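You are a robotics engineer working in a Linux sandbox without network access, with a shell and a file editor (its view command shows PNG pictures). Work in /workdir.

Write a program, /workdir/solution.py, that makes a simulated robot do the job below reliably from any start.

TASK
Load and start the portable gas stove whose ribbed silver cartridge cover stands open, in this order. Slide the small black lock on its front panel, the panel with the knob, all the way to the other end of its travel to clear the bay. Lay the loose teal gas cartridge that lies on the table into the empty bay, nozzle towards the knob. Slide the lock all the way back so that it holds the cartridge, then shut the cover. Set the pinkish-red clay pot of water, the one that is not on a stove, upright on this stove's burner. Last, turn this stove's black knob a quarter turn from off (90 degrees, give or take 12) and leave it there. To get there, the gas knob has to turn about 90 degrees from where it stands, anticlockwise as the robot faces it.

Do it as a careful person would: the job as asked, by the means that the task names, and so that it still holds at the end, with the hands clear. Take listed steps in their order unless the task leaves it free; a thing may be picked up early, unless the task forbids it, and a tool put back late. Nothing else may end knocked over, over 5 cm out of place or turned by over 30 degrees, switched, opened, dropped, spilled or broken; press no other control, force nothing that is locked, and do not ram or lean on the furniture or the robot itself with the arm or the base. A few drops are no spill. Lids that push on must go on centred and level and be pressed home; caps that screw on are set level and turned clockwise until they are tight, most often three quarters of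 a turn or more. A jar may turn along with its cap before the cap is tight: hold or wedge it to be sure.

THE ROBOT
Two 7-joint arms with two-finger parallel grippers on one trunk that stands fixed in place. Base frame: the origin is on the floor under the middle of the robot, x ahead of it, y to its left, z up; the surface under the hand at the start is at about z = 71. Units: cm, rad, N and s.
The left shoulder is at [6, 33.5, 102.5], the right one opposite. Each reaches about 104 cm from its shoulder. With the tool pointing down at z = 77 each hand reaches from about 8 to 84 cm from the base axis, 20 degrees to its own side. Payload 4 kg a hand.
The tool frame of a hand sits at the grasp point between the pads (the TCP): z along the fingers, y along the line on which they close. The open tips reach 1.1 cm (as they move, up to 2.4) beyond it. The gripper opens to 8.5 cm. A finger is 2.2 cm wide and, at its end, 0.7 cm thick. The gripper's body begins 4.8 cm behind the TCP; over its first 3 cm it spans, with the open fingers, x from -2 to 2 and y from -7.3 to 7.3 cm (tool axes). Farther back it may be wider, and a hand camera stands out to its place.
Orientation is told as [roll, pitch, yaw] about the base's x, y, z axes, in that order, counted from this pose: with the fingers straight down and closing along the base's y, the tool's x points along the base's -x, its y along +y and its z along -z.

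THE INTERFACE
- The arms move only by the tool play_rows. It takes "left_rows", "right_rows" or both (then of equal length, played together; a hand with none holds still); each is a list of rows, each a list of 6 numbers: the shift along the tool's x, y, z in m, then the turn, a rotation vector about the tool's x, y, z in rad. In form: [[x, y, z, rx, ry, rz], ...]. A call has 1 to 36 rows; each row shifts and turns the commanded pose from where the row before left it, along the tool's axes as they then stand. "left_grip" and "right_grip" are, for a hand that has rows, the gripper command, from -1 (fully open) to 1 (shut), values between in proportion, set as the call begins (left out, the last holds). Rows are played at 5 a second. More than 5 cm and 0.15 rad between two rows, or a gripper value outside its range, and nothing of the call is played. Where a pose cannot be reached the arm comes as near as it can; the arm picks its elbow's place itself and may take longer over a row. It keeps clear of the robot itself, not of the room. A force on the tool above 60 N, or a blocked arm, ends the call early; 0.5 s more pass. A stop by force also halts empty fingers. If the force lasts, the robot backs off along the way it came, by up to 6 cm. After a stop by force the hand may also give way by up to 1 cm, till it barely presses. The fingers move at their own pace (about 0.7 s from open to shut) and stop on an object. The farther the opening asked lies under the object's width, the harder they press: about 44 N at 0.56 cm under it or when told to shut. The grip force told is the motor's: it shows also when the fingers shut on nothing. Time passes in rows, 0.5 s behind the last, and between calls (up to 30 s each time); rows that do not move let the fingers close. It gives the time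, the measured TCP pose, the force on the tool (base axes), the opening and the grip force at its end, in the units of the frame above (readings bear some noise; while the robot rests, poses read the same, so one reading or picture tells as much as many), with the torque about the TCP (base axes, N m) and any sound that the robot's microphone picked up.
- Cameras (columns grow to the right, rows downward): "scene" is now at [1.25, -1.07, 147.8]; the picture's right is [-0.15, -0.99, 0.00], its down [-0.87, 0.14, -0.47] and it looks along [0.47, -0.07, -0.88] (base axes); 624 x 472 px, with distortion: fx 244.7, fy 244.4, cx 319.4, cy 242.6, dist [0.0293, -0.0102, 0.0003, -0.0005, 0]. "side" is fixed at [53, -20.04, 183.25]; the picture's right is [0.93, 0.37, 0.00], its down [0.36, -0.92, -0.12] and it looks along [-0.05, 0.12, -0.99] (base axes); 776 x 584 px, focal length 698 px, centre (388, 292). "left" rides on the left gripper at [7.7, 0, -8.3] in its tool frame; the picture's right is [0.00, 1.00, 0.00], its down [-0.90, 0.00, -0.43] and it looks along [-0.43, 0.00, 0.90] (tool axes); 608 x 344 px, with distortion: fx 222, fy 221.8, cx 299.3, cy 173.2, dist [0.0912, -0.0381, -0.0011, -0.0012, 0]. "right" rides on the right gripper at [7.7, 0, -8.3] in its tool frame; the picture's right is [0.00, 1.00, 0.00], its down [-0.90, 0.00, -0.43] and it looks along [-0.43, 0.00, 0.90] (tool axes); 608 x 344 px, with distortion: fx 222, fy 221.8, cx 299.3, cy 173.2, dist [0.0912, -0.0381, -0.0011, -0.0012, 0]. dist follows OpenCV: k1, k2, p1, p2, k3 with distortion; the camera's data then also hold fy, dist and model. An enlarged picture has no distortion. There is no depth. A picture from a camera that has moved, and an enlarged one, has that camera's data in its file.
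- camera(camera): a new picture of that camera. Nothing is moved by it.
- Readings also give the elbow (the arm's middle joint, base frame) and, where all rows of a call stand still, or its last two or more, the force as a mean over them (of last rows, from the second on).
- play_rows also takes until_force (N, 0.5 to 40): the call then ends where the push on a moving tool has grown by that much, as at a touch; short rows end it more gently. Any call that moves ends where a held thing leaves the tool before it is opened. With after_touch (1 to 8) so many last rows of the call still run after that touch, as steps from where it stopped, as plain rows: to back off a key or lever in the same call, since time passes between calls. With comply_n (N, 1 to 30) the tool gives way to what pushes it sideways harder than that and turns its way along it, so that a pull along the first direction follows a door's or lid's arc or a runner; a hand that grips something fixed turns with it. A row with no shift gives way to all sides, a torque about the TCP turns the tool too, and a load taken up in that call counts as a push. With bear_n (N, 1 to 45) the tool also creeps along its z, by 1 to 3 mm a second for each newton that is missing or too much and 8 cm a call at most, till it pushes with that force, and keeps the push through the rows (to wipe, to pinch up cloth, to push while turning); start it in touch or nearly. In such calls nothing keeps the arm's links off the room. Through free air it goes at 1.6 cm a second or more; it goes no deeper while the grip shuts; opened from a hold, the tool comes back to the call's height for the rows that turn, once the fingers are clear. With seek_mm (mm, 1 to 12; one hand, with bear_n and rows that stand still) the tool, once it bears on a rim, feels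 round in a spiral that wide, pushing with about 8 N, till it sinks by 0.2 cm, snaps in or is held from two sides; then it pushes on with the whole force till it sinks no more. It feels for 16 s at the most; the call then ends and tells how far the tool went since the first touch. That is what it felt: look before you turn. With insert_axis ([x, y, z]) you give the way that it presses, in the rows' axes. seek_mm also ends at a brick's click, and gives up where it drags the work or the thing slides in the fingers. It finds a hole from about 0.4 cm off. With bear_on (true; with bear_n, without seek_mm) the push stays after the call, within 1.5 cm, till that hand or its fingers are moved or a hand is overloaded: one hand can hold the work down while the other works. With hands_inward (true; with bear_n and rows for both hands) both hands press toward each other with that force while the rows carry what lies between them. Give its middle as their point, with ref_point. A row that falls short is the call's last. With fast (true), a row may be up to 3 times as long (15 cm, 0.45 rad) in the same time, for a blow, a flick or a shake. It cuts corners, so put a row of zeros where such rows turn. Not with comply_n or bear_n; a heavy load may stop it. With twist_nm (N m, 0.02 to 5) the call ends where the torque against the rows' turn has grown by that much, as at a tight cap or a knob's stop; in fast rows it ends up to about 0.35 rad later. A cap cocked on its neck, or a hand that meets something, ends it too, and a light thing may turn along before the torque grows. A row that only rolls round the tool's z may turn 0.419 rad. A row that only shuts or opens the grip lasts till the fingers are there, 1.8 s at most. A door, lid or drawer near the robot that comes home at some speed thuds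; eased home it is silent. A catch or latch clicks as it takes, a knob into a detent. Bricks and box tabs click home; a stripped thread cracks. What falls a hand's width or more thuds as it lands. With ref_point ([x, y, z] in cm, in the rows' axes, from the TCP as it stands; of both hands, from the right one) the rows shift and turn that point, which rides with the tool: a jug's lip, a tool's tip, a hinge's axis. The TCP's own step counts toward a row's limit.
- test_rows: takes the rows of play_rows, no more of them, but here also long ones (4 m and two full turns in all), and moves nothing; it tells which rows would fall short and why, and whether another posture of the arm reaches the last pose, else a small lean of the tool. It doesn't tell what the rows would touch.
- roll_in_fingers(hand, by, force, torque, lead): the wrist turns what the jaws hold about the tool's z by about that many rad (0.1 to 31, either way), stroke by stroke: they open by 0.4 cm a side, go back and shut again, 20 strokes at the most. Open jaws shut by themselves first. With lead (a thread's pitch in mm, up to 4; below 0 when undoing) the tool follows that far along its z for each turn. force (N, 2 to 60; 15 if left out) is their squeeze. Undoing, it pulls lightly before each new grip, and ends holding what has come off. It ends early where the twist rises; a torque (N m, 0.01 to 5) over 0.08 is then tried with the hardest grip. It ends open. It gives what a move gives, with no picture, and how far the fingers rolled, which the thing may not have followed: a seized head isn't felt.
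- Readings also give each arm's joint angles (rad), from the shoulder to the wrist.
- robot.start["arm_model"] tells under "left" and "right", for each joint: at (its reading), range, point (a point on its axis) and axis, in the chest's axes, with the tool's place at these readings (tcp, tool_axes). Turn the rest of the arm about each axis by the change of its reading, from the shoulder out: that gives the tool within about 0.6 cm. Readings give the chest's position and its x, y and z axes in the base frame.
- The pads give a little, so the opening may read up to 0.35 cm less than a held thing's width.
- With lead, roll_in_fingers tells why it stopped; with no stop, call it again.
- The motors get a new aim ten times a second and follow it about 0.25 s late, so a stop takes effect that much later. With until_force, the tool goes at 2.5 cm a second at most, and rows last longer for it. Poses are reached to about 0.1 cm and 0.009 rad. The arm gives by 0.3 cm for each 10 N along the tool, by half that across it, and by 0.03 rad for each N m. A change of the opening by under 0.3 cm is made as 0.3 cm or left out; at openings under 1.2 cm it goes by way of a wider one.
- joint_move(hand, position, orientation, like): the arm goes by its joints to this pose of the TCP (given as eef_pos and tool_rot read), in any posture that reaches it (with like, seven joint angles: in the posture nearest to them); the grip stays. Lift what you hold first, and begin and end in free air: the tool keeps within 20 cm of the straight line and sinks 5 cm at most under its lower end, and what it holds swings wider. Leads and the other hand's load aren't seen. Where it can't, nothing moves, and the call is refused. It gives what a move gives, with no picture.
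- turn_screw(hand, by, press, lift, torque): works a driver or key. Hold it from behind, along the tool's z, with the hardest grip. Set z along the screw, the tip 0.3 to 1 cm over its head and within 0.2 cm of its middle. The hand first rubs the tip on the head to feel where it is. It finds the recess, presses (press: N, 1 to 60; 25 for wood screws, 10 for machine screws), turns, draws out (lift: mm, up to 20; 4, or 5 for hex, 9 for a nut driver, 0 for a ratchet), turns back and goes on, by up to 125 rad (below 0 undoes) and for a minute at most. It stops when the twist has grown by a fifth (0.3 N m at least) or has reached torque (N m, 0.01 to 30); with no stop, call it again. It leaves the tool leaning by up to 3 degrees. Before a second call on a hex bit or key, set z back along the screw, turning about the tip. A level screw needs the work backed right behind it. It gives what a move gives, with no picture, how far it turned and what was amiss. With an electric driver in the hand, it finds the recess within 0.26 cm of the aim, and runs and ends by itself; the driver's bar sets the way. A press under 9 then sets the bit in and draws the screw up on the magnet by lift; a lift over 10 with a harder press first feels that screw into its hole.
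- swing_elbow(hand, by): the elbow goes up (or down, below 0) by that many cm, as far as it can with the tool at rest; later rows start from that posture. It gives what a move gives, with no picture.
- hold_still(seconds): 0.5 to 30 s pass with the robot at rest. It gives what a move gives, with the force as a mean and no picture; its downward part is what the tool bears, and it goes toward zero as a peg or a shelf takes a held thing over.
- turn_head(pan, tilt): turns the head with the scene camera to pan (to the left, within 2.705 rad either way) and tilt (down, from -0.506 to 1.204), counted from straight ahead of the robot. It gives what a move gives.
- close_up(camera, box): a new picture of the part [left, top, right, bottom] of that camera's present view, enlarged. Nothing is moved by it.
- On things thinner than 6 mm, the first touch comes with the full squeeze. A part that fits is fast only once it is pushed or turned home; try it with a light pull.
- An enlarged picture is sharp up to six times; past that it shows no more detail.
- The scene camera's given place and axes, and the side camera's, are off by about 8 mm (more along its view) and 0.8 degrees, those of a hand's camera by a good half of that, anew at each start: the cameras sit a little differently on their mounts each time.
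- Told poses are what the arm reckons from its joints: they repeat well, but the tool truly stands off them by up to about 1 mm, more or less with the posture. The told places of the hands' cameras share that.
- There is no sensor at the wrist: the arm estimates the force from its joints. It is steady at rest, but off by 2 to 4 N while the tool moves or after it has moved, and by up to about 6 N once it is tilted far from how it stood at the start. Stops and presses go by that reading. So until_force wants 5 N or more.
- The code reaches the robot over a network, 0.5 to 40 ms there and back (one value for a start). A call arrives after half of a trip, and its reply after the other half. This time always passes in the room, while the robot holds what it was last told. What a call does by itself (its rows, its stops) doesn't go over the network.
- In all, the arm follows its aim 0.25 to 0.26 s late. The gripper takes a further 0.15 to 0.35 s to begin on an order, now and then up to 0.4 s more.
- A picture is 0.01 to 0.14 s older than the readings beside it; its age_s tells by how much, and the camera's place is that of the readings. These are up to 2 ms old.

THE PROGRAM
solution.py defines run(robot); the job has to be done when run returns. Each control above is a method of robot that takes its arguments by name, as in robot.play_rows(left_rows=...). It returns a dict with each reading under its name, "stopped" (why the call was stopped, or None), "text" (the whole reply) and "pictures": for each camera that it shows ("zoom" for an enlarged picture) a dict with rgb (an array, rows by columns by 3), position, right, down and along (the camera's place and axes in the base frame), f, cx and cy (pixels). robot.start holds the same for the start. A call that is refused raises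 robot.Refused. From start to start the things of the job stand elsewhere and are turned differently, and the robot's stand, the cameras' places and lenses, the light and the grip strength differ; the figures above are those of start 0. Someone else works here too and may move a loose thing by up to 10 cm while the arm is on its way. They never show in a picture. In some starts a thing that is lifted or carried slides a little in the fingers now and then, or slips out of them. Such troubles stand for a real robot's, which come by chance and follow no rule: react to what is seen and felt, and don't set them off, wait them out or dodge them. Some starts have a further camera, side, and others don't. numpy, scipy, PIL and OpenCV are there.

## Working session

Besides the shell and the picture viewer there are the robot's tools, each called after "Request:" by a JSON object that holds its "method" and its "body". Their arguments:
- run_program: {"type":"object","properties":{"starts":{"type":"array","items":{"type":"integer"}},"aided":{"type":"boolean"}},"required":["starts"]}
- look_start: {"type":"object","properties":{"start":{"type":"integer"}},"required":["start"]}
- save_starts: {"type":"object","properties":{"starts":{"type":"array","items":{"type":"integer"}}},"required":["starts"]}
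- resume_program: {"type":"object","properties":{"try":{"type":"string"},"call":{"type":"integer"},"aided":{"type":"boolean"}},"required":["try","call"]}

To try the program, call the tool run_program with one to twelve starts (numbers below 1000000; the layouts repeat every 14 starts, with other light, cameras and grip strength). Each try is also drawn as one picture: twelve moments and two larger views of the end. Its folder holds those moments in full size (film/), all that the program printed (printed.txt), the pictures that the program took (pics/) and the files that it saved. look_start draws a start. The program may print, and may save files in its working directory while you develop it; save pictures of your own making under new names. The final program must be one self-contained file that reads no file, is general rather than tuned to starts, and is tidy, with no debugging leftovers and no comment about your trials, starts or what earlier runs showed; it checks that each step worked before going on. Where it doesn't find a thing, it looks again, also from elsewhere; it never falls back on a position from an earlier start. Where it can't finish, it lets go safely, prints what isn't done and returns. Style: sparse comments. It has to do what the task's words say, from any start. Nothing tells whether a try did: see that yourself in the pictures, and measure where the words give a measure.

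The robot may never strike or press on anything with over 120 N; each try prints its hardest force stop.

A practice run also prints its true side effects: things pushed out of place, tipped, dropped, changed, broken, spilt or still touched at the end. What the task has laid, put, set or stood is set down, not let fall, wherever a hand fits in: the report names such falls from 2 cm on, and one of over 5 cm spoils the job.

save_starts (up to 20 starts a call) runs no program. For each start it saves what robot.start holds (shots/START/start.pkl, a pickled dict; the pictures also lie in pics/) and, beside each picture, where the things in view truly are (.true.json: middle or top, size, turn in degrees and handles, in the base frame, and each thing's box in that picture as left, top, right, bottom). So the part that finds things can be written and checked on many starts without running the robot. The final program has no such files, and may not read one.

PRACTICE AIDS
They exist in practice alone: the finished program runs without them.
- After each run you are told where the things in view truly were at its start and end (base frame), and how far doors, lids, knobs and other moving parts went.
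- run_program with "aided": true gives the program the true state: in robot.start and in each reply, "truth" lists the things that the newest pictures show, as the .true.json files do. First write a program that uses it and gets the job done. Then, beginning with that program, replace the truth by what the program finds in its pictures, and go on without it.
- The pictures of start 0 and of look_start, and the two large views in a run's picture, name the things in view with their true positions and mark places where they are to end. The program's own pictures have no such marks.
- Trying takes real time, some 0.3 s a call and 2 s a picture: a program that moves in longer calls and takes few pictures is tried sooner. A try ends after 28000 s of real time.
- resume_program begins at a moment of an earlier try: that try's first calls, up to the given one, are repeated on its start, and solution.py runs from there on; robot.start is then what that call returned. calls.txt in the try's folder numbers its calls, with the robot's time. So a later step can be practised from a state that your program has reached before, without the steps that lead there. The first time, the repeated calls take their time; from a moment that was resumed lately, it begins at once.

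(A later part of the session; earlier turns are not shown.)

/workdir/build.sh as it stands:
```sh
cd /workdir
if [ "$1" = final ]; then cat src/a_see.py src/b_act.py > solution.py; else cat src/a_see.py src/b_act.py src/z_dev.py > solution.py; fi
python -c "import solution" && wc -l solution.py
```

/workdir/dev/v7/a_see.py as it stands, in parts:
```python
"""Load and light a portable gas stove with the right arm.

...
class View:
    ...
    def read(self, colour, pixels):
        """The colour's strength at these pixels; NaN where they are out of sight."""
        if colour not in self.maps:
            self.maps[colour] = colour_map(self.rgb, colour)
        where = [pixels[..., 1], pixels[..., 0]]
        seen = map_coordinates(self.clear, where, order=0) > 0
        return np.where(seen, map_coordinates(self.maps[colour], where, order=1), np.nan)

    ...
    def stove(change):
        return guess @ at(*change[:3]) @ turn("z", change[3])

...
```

```bash
cd /workdir; sed -n 431,844p src/b_act.py
```

```text
        pose, support = max(fits, key=lambda entry: entry[1], default=(None, 0))
        if support > 0.35 and pose[2, 3] > self.table + 4:
            views.append(self.look_from(at(*pose[:3, 3]) @ turn("x", 22) @ aimed((0, 0, 0), 31, 0)))
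            pose, support = self.see_cartridge(views, pose)
        return nozzle_forward(views[0], pose) if support > 0.45 else None

    def find_cartridge(self):
        for view in chain([self.overview], self.survey()):
            guess = spot_cartridge(view, (60, -15, self.table + CARTRIDGE_RADIUS), 60)
            if guess is None or outreach(guess[:3, 3]) > GRIPPING_RANGE:
                continue
            with suppress(Blocked):
                pose = self.view_cartridge(guess[:3, 3], view.pose[:3, 3])
                if pose is not None:
                    return pose
        return self.view_cartridge(*moved(self.stove, [(0, 8, 0), (0, 8, 99)]))

    def cartridge_still_there(self, cartridge):
        pose, support = fit_pose([(self.look(), label_outline)], cartridge, [1, 1, 0.1, 0, 0, 4],
                                 reaches=(12, 6, 3, 3))
        return pose if support > 0.4 and distance(pose, cartridge) < 0.7 else None

    def cartridge_in_hand(self):
        """The held cartridge's pose in the tool frame, or None."""
        if not self.arm.holding:
            return None
        view, pivot = self.look(), at(CARTRIDGE_GRIP[0, 3])
        sightings = [(view, label_outline), (view, lambda eye: label_ends(eye)[1:])]
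        shifts = [at(along) for along in (0, 0.9, -1.2)]
        shifts += [pivot @ turn("y", sag) @ inv(pivot) for sag in (15, 30)]
        fits = [fit_pose(sightings, view.tool @ inv(CARTRIDGE_GRIP) @ shift,
                         [1, 0.03, 0.7, 0, 6, 0.15], reaches=reaches)
                for shift in shifts for reaches in ((30, 15, 6, 4), (8, 4, 4))]
        pose, support = max(fits, key=lambda entry: entry[1])
        return inv(view.tool) @ pose if support > 0.55 else None

    def grasp_cartridge(self, cartridge, hold, opening):
        self.tried.append(cartridge @ hold)
        self.travel(back(cartridge @ hold, 10), opening=opening)
        cartridge = self.cartridge_still_there(cartridge)
        if cartridge is None:
            return False
        grip = cartridge @ hold
        if not self.arm.move(grip, speed=8, until_force=10):
            self.arm.move(back(grip, 10))
            return False
        self.arm.grip(0)
        self.taken_from = grip, opening
        return 5.6 < self.arm.opening < 6.8

    def hindrance(self, grip, hand, cover_turn):
        """Grows with what is in this grip's way, and with each time that it has failed."""
        tried = sum(distance(grip, old) < 1 and angle_between(grip, old) < 8 for old in self.tried)
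        return crowding(moved(grip, hand), self.stove, cover_turn, self.pot_nearby) + 0.3 * tried ** 2

    def shift_cartridge(self, cartridge):
        """Brings a cartridge that lies awkwardly to the table beside the stove, nozzle forward."""
        beside = self.stove @ at(2, -23, CARTRIDGE_RADIUS) @ turn("z", 180)
        height = cartridge[2, 3] - self.table - CARTRIDGE_RADIUS
        choices, cover_turn = [], 0 if self.cover_shut() or height > COVER_TOP - 0.5 else COVER_OPEN
        for rise, opening in [(0.3, WIDE_OPEN), (0.4, 7.5), (1.2, 7.5)] + [(2.5, 7.2)] * int(height < 1):
            points = hand_points(opening)
            for along, lean, flip in product((-7.5, -5.5, -3.5, 0, 3), range(-42, 43, 7), (0, 180)):
                upright = at(along, 0, rise) @ turn("xz", [180, flip])
                hold = turn("x", lean) @ upright
                grip = cartridge @ hold
                if -165 < wrist_turn(grip) < 25 and stretch(grip) < LONGEST_STRETCH:
                    cost = (abs(lean) / 200 + along ** 2 / 200 + rise ** 2 / 10 - opening / 8
                            + self.hindrance(grip, points, cover_turn))
                    choices.append((cost, rise, opening, hold, upright))
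        for rise, opening, hold, upright in cheapest(choices):
            grip = cartridge @ hold
            if self.arm.can_reach(back(grip, 10), grip):
                break
        else:
            raise Unfinished("the cartridge is out of reach")
        if not self.grasp_cartridge(cartridge, hold, opening):
            return
        if rise > 2:
            # Only the tips hold it, so it is drawn clear close above the table.
            drawn = at(*-11 * grip[:2, 2])
            self.arm.reach(at(z=0.6) @ drawn @ grip, speed=6)
            self.taken_from = drawn @ cartridge @ upright, WIDE_OPEN
        else:
            self.arm.reach(back(grip, 3), speed=6)
            self.taken_from = beside @ upright, WIDE_OPEN

    def lies_well(self, cartridge):
        """Whether the cartridge is clear of the cover's swing and can be taken from above."""
        grip = cartridge @ CARTRIDGE_GRIP
        return (self.clearance(moved(cartridge, [(-10, 0, 0), (0, 0, 0), (8, 0, 0)])).min() > 9.5
                and self.hindrance(grip, hand_points(WIDE_OPEN), COVER_OPEN) < 0.35
                and -150 < wrist_turn(grip) < 25 and self.arm.can_reach(back(grip, 10), grip))

    def held_firmly(self):
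        held, meant = self.cartridge_in_hand(), inv(CARTRIDGE_GRIP)
        return held is not None and distance(held, meant) < 1 and angle_between(held, meant) < 6

    def take_cartridge(self, cartridge):
        """Lifts it over the table, where it can still be put back if it slides in the fingers."""
        self.slide_lock(LOCK_CLEAR)
        if not self.grasp_cartridge(cartridge, CARTRIDGE_GRIP, WIDE_OPEN):
            return False
        self.arm.reach(back(self.arm.pose, 3), speed=8)
        if not self.held_firmly():
            return False
        self.tried.clear()
        self.arm.reach(raised(self.arm.pose, self.table + GUARD_TOP + 6), speed=15)
        return self.held_firmly()

    def lay_cartridge(self):
        """Nose first, with the hand leaning away from the wind guard and above the bay's walls."""
        laid = (self.stove @ at(-9.1, -0.3, 4.2) @ turn("y", -14.5) @ turn("x", 20)
                @ turn("z", 180) @ at(-CARTRIDGE_HALF))
        upward = self.stove[:3, :3] @ (0, -0.2, 1)
        held = inv(CARTRIDGE_GRIP)
        for height in (13, 8):
            self.arm.reach(at(*height * upward) @ laid @ inv(held), speed=18)
            held = self.cartridge_in_hand()
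            if held is None:
                return
        goal = laid @ inv(held)
        self.arm.reach(at(*6 * upward) @ goal, speed=8)
        if not self.arm.lower(goal, speed=4, until_force=7):
            self.arm.move(at(*10 * upward) @ goal, speed=8)
            return
        self.arm.grip(6.9)
        self.taken_from = None
        self.arm.move(at(*3 * upward) @ self.arm.pose, speed=4, until_force=10)
        self.arm.reach(at(*14 * upward) @ goal, speed=12)

    def cartridge_seated(self):
        seat = self.stove @ at(*BAY_MIDDLE) @ turn("z", 180)
        pose, support = fit_pose([(self.overview, label_ends)], seat, [1, 0.3, 0, 0, 0, 1])
        return support > 0.65 and distance(pose, seat) < 1.0

    def load_cartridge(self):
        for _ in range(14):
            with self.attempt():
                cartridge = self.find_cartridge()
                if cartridge is not None and not self.lies_well(cartridge):
                    self.shift_cartridge(cartridge)
                elif self.cover_shut():
                    self.open_cover()
                elif cartridge is None:
                    raise Unfinished("the cartridge was not found within reach")
                elif self.take_cartridge(cartridge):
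                    self.lay_cartridge()
            self.inspect()
            if self.cartridge_seated():
                return
        raise Unfinished("the cartridge does not lie in the bay")

    # ---- the cover

    def cover_shut(self):
        angle = cover_angle(self.overview, self.stove)
        return angle is not None and angle < 8

    def open_cover(self):
        """Should something knock the cover shut, a fingertip pressed on its front edge lifts it."""
        def lifting(angle, gap=0.0):
            point = moved(cover_frame(angle), (-11.3, 1.5, COVER_TOP + gap))
            return by_tips(self.stove @ at(*point) @ turn("x", angle / 2) @ DOWN, 0)

        self.travel(lifting(0, 1.3), opening=0)
        self.arm.move(lifting(0, -0.8), speed=2, until_force=5)
        self.arm.play([self.arm.pose] * 4, bear_n=4)
        for angles in (np.zeros(9), np.linspace(0, 6, 11), np.linspace(6, 80, 37)):
            path = [lifting(angle) for angle in angles]
            self.arm.play(path, bear_n=6, insert_axis=[-1, 0, 0])
            if distance(self.arm.pose, path[-1]) > 1.6:
                break
        self.arm.move(self.arm.pose @ at(1), self.arm.pose @ at(1, 0, -6), speed=6)

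    def shut_cover(self):
        def pushing(angle, gap):
            point = moved(cover_frame(angle), (HINGE[0], 0.83, COVER_TOP + gap))
            return by_tips(self.stove @ at(*point) @ turn("x", 25 + 0.15 * angle) @ DOWN, 0)

        for attempt in range(3):
            with self.attempt():
                self.travel(pushing(COVER_OPEN, 2.5), opening=0)
                arc = [pushing(angle, 0.5) for angle in range(COVER_OPEN, 9, -10)]
                self.arm.move(*arc, speed=7, until_force=12)
                self.arm.move(pushing(-4 - 2 * attempt, 0.5), speed=3, until_force=6)
            self.inspect()
            if self.cover_shut():
                return
        raise Unfinished("the cover is not shut")

    # ---- the pot

    def see_pot(self, view, near, span):
        guess = spot_pot(view, near, span)
        if guess is None:
            return None
        fits = [fit_pose([(view, pot_outline)], guess @ turn("z", yaw), [1.5, 1.5, 0.05, 0, 0, 15],
                         reaches=(12, 6, 3)) for yaw in range(0, 180, 20)]
        pose, support = max(fits, key=lambda entry: entry[1])
        return pose if support > 0.55 else None

    def view_pot(self, foot):
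        return self.see_pot(self.look_from(viewpoint(foot + (4, 0, POT_RIM), 35)), foot, 16)

    def find_pot(self):
        for view in self.survey():
            guess = spot_pot(view, (60, -10, self.table), 48)
            with suppress(Blocked):
                pose = None if guess is None else self.view_pot(guess[:3, 3])
                if pose is not None:
                    return pose
        raise Unfinished("the pot was not found")

    def pot_still_there(self, pot):
        pose, support = fit_pose([(self.look(), pot_outline)], pot, [1, 1, 0.05, 0, 0, 2],
                                 reaches=(16, 8, 4))
        return support > 0.4 and distance(pose, pot) < 1.2

    def clearance(self, points):
        """How far these points lie from the stove, seen from above."""
        local = moved(inv(self.stove), points)[..., :2]
        return norm(local - local.clip((GUARD_X[0], HINGE[1]), (GUARD_X[1], GUARD_Y[1])), axis=-1)

    def in_the_way(self, *grips):
        hand = hand_points(POT_OPENING)[::3]
        return 10 * crowding(np.vstack([moved(grip, hand) for grip in grips]), self.stove, 0, None)

    def pot_holds(self, pot):
        """Grips for the right and the left hand on opposite sides of the pot, the easiest first."""
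        choices = []
        for (bearing, cost), pitch in product(off_ears(pot, range(40, 151, 10)), (0, 10, 20, 30)):
            right = wall_grip(pot, bearing - 180, pitch) @ turn("z", 180)
            left = wall_grip(pot, bearing, -pitch)
            longest, crowded = max(stretch(right), stretch(left, "left")), self.in_the_way(right, left)
            if longest < LIFTING_STRETCH and crowded < 3:
                cost += crowded + pitch / 10 + abs(bearing - 100) / 30 + max(0, longest - 60) / 3
                choices.append((cost, bearing, right, left))
        return cheapest(choices)

    def handy_place(self, pot):
        """The nearest place in easy reach of both hands that the pot can slide to past the stove."""
        ticks = np.arange(-45, 46)
        ways = pot[:3, 3] + np.linspace(0, 1, 12)[:, None, None] * grid(ticks, ticks, [0]).reshape(-1, 3)
        room, ends = self.clearance(ways), ways[-1]
        good = ((outreach(ends) < 58) & (outreach(ends, "left") < 77) & (room[-1] > 19)
                & (room >= room[0].clip(0, 15)).all(0))
        return min(ends[good], key=lambda end: norm(end - pot[:3, 3]), default=pot[:3, 3] - (0, 10, 0))

    def take_pot(self, pot, grip):
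        self.travel(back(grip, 9), opening=POT_OPENING)
        if not self.pot_still_there(pot):
            return False
        if not self.arm.move(grip, speed=6, until_force=9) or not self.pot_still_there(pot):
            self.arm.move(back(grip, 9), speed=12)
            return False
        self.arm.grip(0)
        self.taken_from = grip, POT_OPENING
        return True

    def tow_pot(self, pot):
        """Slides the pot into the reach of both hands; gives the place where it should now stand."""
        place, choices = self.handy_place(pot), []
        shift = place - pot[:3, 3]
        for (bearing, cost), pitch in product(off_ears(pot, range(-220, -59, 10)), range(-30, 46, 15)):
            grip = wall_grip(pot, bearing, pitch, 23)
            if stretch(grip) < LONGEST_STRETCH:
                cost += (abs(pitch) / 10 + abs(bearing - heading(shift) % -360) / 20
                         + max(0, stretch(grip) - 66) / 2
                         + self.in_the_way(*[at(*share * shift) @ grip for share in np.linspace(0, 1, 5)]))
                choices.append((cost, grip))
        for grip, in cheapest(choices):
            if self.arm.can_reach(back(grip, 9), grip, at(*shift) @ grip):
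                break
        else:
            raise Unfinished("the pot is out of reach")
        if not self.take_pot(pot, grip):
            return pot[:3, 3]
        self.arm.move(at(*shift) @ grip, speed=8)
        self.let_go()
        return place

    def join_left_hand(self, grip):
        above = back(grip, 9)
        self.left.reach(raised(above, self.table + CLEAR_HEIGHT), above, opening=POT_OPENING)
        self.left.reach(grip, speed=6, until_force=9)
        self.left.grip(0)
        self.arm.team = [self.arm, self.left]

    def carry_pot(self, pot, holds):
        """Lifts with both hands, as the pot can pry one open; gives the place where it should stand."""
        for bearing, right, left in holds:
            if self.arm.can_reach(back(right, 9), right) and self.left.can_reach(back(left, 9), left):
                break
        else:
            raise Unfinished("the pot is out of reach")
        if not self.take_pot(pot, right):
            return pot[:3, 3]
        self.join_left_hand(left)
        height = self.table + GUARD_TOP + 6 + (right - pot)[2, 3]
        for turned in (60, 45, 90, 135):
            goal = (self.stove @ at(*BURNER) @ turn("z", turned - bearing) @ at(*-pot[:3, 3]) @ right)
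            route = [(at(z=2) @ right, 3), (raised(right, height), 9), (raised(goal, height), 13),
                     (at(z=3) @ goal, 6)]
            if self.arm.can_reach(*[pose for pose, _ in route], goal):
                break
        else:
            raise Unfinished("the burner is out of the hands' reach")
        for pose, speed in route:
            if not (self.arm.holding and self.left.holding):
                return pot[:3, 3]
            self.arm.reach(pose, speed=speed)
        if not self.arm.lower(at(z=-0.3) @ goal, speed=2, until_force=7):
            return pot[:3, 3]
        self.let_go()
        return moved(self.stove, BURNER)

    def set_pot(self):
        pot = None
        for _ in range(8):
            pot = self.find_pot() if pot is None else pot
            holds, place = self.pot_holds(pot), pot[:3, 3]
            if not holds and place[2] > self.table + 5:
                break
            with self.attempt():
                place = self.carry_pot(pot, holds) if holds else self.tow_pot(pot)
            pot = self.view_pot(place)
            if pot is not None and distance(pot, self.stove @ at(*BURNER)) < 1.5:
                return
        raise Unfinished("the pot does not stand on the middle of the burner")

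    # ---- the knob

    def read_knob(self):
        view = self.view_from_front()
        return knob_angle(view, self.stove)

    def holding_knob(self, angle):
        fin = self.stove @ knob_frame(angle - 90) @ at(-15.4) @ turn("y", -15) @ DOWN
        return by_tips(fin @ at(z=1.3), KNOB_LENGTH)

    def push_knob(self, start):
        """The hand cannot follow the whole turn; a fingertip first tips the fin nearly level."""
        def pushing(angle, gap=0.6):
            point = moved(knob_frame(angle), (-15.6, -gap, 1.7))
            return by_tips(self.stove @ at(*point) @ turn("yx", [-15, 5]) @ DOWN @ at(y=-0.65), 0)

        self.travel(back(pushing(start, 1.5), 5), opening=0)
        if self.arm.move(pushing(start, 1.5), speed=6, until_force=8):
            self.arm.move(*[pushing(angle) for angle in np.linspace(start, 81, 9)], speed=4)
        self.arm.move(at(z=2) @ self.arm.pose, back(self.holding_knob(77), 4), speed=10)

    def twist_knob(self, angle):
        """Holds the fin by its ends, turns it through the igniter and back to a quarter turn."""
        if self.arm.move(self.holding_knob(angle), speed=6, until_force=10):
            self.arm.grip(0)
            if abs(self.arm.opening - KNOB_LENGTH) < 0.5:
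                self.arm.move(self.holding_knob(97), self.holding_knob(92), speed=5)
            self.arm.grip(KNOB_OPENING)
        self.arm.move(back(self.arm.pose, 6), speed=8)

    def turn_knob(self, angle):
        if angle < KNOB_GRIPPABLE:
            self.push_knob(max(angle, 0))
        else:
            self.travel(back(self.holding_knob(angle), 4))
        self.arm.grip(KNOB_OPENING)
        angle = knob_angle(self.look(), self.stove)
        if angle is not None and angle >= KNOB_GRIPPABLE:
            self.twist_knob(angle)

    def light(self):
        angle = self.read_knob()
        for _ in range(4):
            if angle is not None:
                with self.attempt():
                    self.turn_knob(angle)
            angle = self.read_knob()
            if angle is not None and abs(angle - 90) < 7 and self.burning():
                return
        raise Unfinished("the stove is not lit with its knob at a quarter turn")

    def burning(self):
        flame = moved(self.stove, (-3, BURNER[1], 8.5))
        for slant in (54, 50):
            view = self.look_from(aimed(flame, 33, slant, heading(self.stove[:, 0])))
            if flame_seen(view, self.stove) > 10:
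                return True
        return False

    def stand_clear(self):
        if self.taken_from is not None:
            self.put_back()
        self.arm.move(raised(self.arm.pose, self.table + CLEAR_HEIGHT))
        self.arm.move(ASIDE["right"], opening=WIDE_OPEN)


def run(robot):
    job = Job(robot)
    steps = [("find the stove", job.prepare),
             ("slide the lock clear", lambda: job.slide_lock(LOCK_CLEAR)),
             ("lay the cartridge in the bay", job.load_cartridge),
             ("slide the lock back", lambda: job.slide_lock(LOCK_HOLDING)),
             ("shut the cover", job.shut_cover),
             ("set the pot on the burner", job.set_pot),
             ("turn the knob", job.light)]
    try:
        while steps:
            steps[0][1]()
            steps.pop(0)
        print("Done.")
    except (Unfinished, robot.Refused) as trouble:
        print(f"Stopped: {trouble}. Not done: {', '.join(name for name, _ in steps)}.")
    job.stand_clear()
```

```bash
cd /workdir; python - <<'E'
s=open('src/a_see.py').read()
s=s.replace('"""Load and light a portable gas stove with the right arm.','"""Load and light a portable gas stove. The right hand does the work; both hands carry the pot.')
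open('src/a_see.py','w').write(s)
E
sh build.sh final
python -m pyflakes solution.py 2>&1 | head
python - <<'E'
import ast,re
src=open('/workdir/solution.py').read()
t=ast.parse(src)
names=set()
for n in ast.walk(t):
    if isinstance(n,(ast.FunctionDef,ast.ClassDef)): names.add(n.name)
    if isinstance(n,ast.Name) and isinstance(n.ctx,ast.Store): names.add(n.id)
    if isinstance(n,ast.alias): names.add((n.asname or n.name))
    if isinstance(n,ast.Attribute) and isinstance(n.ctx,ast.Store): names.add(n.attr)
for n in sorted(names):
    if len(re.findall(r'\b'+re.escape(n)+r'\b',src))<2: print('once:',n)
print(max(len(l) for l in src.splitlines()))
print([ (i+1,len(l)) for i,l in enumerate(src.splitlines()) if len(l)>108])
E
grep -n -i -E "trial|start [0-9]|debug|open\(|truth|todo" solution.py; cat src/z_dev.py
```

```text
1283 solution.py
python3.13: No module named pyflakes
once: run
110
[(795, 110)]


# ======== development harness
import pickle as _pk, sys as _sys, functools as _ft, os as _os
_LOG=[]; _T=[0]; _N=[0]; _TR={}
def _say(*a): _LOG.append('%5.1f #%d '%(_T[0],_N[0])+' '.join(str(x) for x in a))
def _f(x):
    if isinstance(x,np.ndarray) and x.shape==(4,4):
        return '[%.2f %.2f %.2f | %.1f %.1f %.1f]'%(*x[:3,3],*Rotation.from_matrix(x[:3,:3]).as_euler('xyz',degrees=True))
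    if isinstance(x,np.ndarray): return str(np.round(x,2).tolist())
    if isinstance(x,(tuple,list)): return '('+' '.join(_f(y) for y in x)+')'
    if isinstance(x,(float,np.floating)): return '%.2f'%x
    return str(x)
_D=[0]
def _wrap(f,name,quiet=False):
    @_ft.wraps(f)
    def g(*a,**k):
        if quiet: _D[0]+=1
        try: r=f(*a,**k)
        finally:
            if quiet: _D[0]-=1
        if _D[0]==0: _say(name,_f(r))
        return r
    return g
for _n in ('fit_pose',): globals()[_n]=_wrap(globals()[_n],_n)
for _n in ('mount_by_pads','fit_stove_and_mount','lock_place','cover_angle','knob_angle','flame_seen'): globals()[_n]=_wrap(globals()[_n],_n,True)
for _n in ('see_cartridge','see_pot'): setattr(Job,_n,_wrap(getattr(Job,_n),_n,True))
for _n in [n for n in vars(Job) if not n.startswith('_') and n not in('look','travel','look_from','survey','see_pot','pot_in_hand','clearance','hindrance','view_from_above','view_from_front','attempt','in_the_way','pot_holds','holding_knob','see_cartridge','still_there')]: setattr(Job,_n,_wrap(getattr(Job,_n),'== '+_n))
class _Rec:
    def __init__(s,r): s._r=r; s.start=s._strip(r.start); s.Refused=r.Refused; s.calls=[('start',{},r.start)]
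    def _strip(s,d): return {k:v for k,v in d.items() if k!='truth'}
    def __getattr__(s,n):
        def g(**k):
            _N[0]+=1
            try: d=getattr(s._r,n)(**k)
            except s.Refused as e:
                s.calls.append((n,k,{'refused':str(e)})); _say('REFUSED',n,e); raise
            s.calls.append((n,k,d)); _T[0]=d.get('clock',_T[0])
            if n=='play_rows' and 'right_rows' in k:
                x=[l for l in d['text'].split('\n') if 'heard' in l or 'out of reach' in l]
                _say('  rows',len(k['right_rows']),{a:b for a,b in k.items() if not a.endswith('_rows')} or '',d['right_eef_pos'],'F',d['right_contact_force'],'w',d['right_gripper_width'],'q',np.round(d['right_joint angles'],1).tolist(),(d['stopped'] or '')[:90],*x)
            if n=='play_rows' and 'left_rows' in k:
                _say('  LEFT',len(k['left_rows']),d['left_eef_pos'],'F',d['left_contact_force'],'M',d['left_moment'],'w',d['left_gripper_width'],'q',np.round(d['left_joint angles'],1).tolist(),(d['stopped'] or '')[:90])
            elif n=='test_rows':
                if 'short' in d['text'] or len(k)>1: _say('  TEST',d['text'][:250])
            elif n=='camera':
                t=d.get('truth') or []
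                _say('  camera',k['camera'],*['%s=%s'%(o['name'].split()[-1],o['now'] if 'now' in o else (o.get('centre'),o.get('yaw'),o.get('tilt'))) for o in t if o['name'] in('cartridge lock','gas cartridge','cartridge cover','clay pot','gas knob','wind guard') and _TR.get(o['name'])!=(_TR.update({o['name']:(v:=(o.get('now'),o.get('centre'),o.get('yaw')))}) or v)])
            elif n!='play_rows': _say('  '+n,k)
            return s._strip(d)
        return g
_run=run
def run(robot):
    rec=_Rec(robot)
    try: _run(rec)
    finally:
        open('log.txt','w').write('\n'.join(_LOG)+'\n'); _pk.dump(rec.calls,open('calls.pkl','wb'))
```

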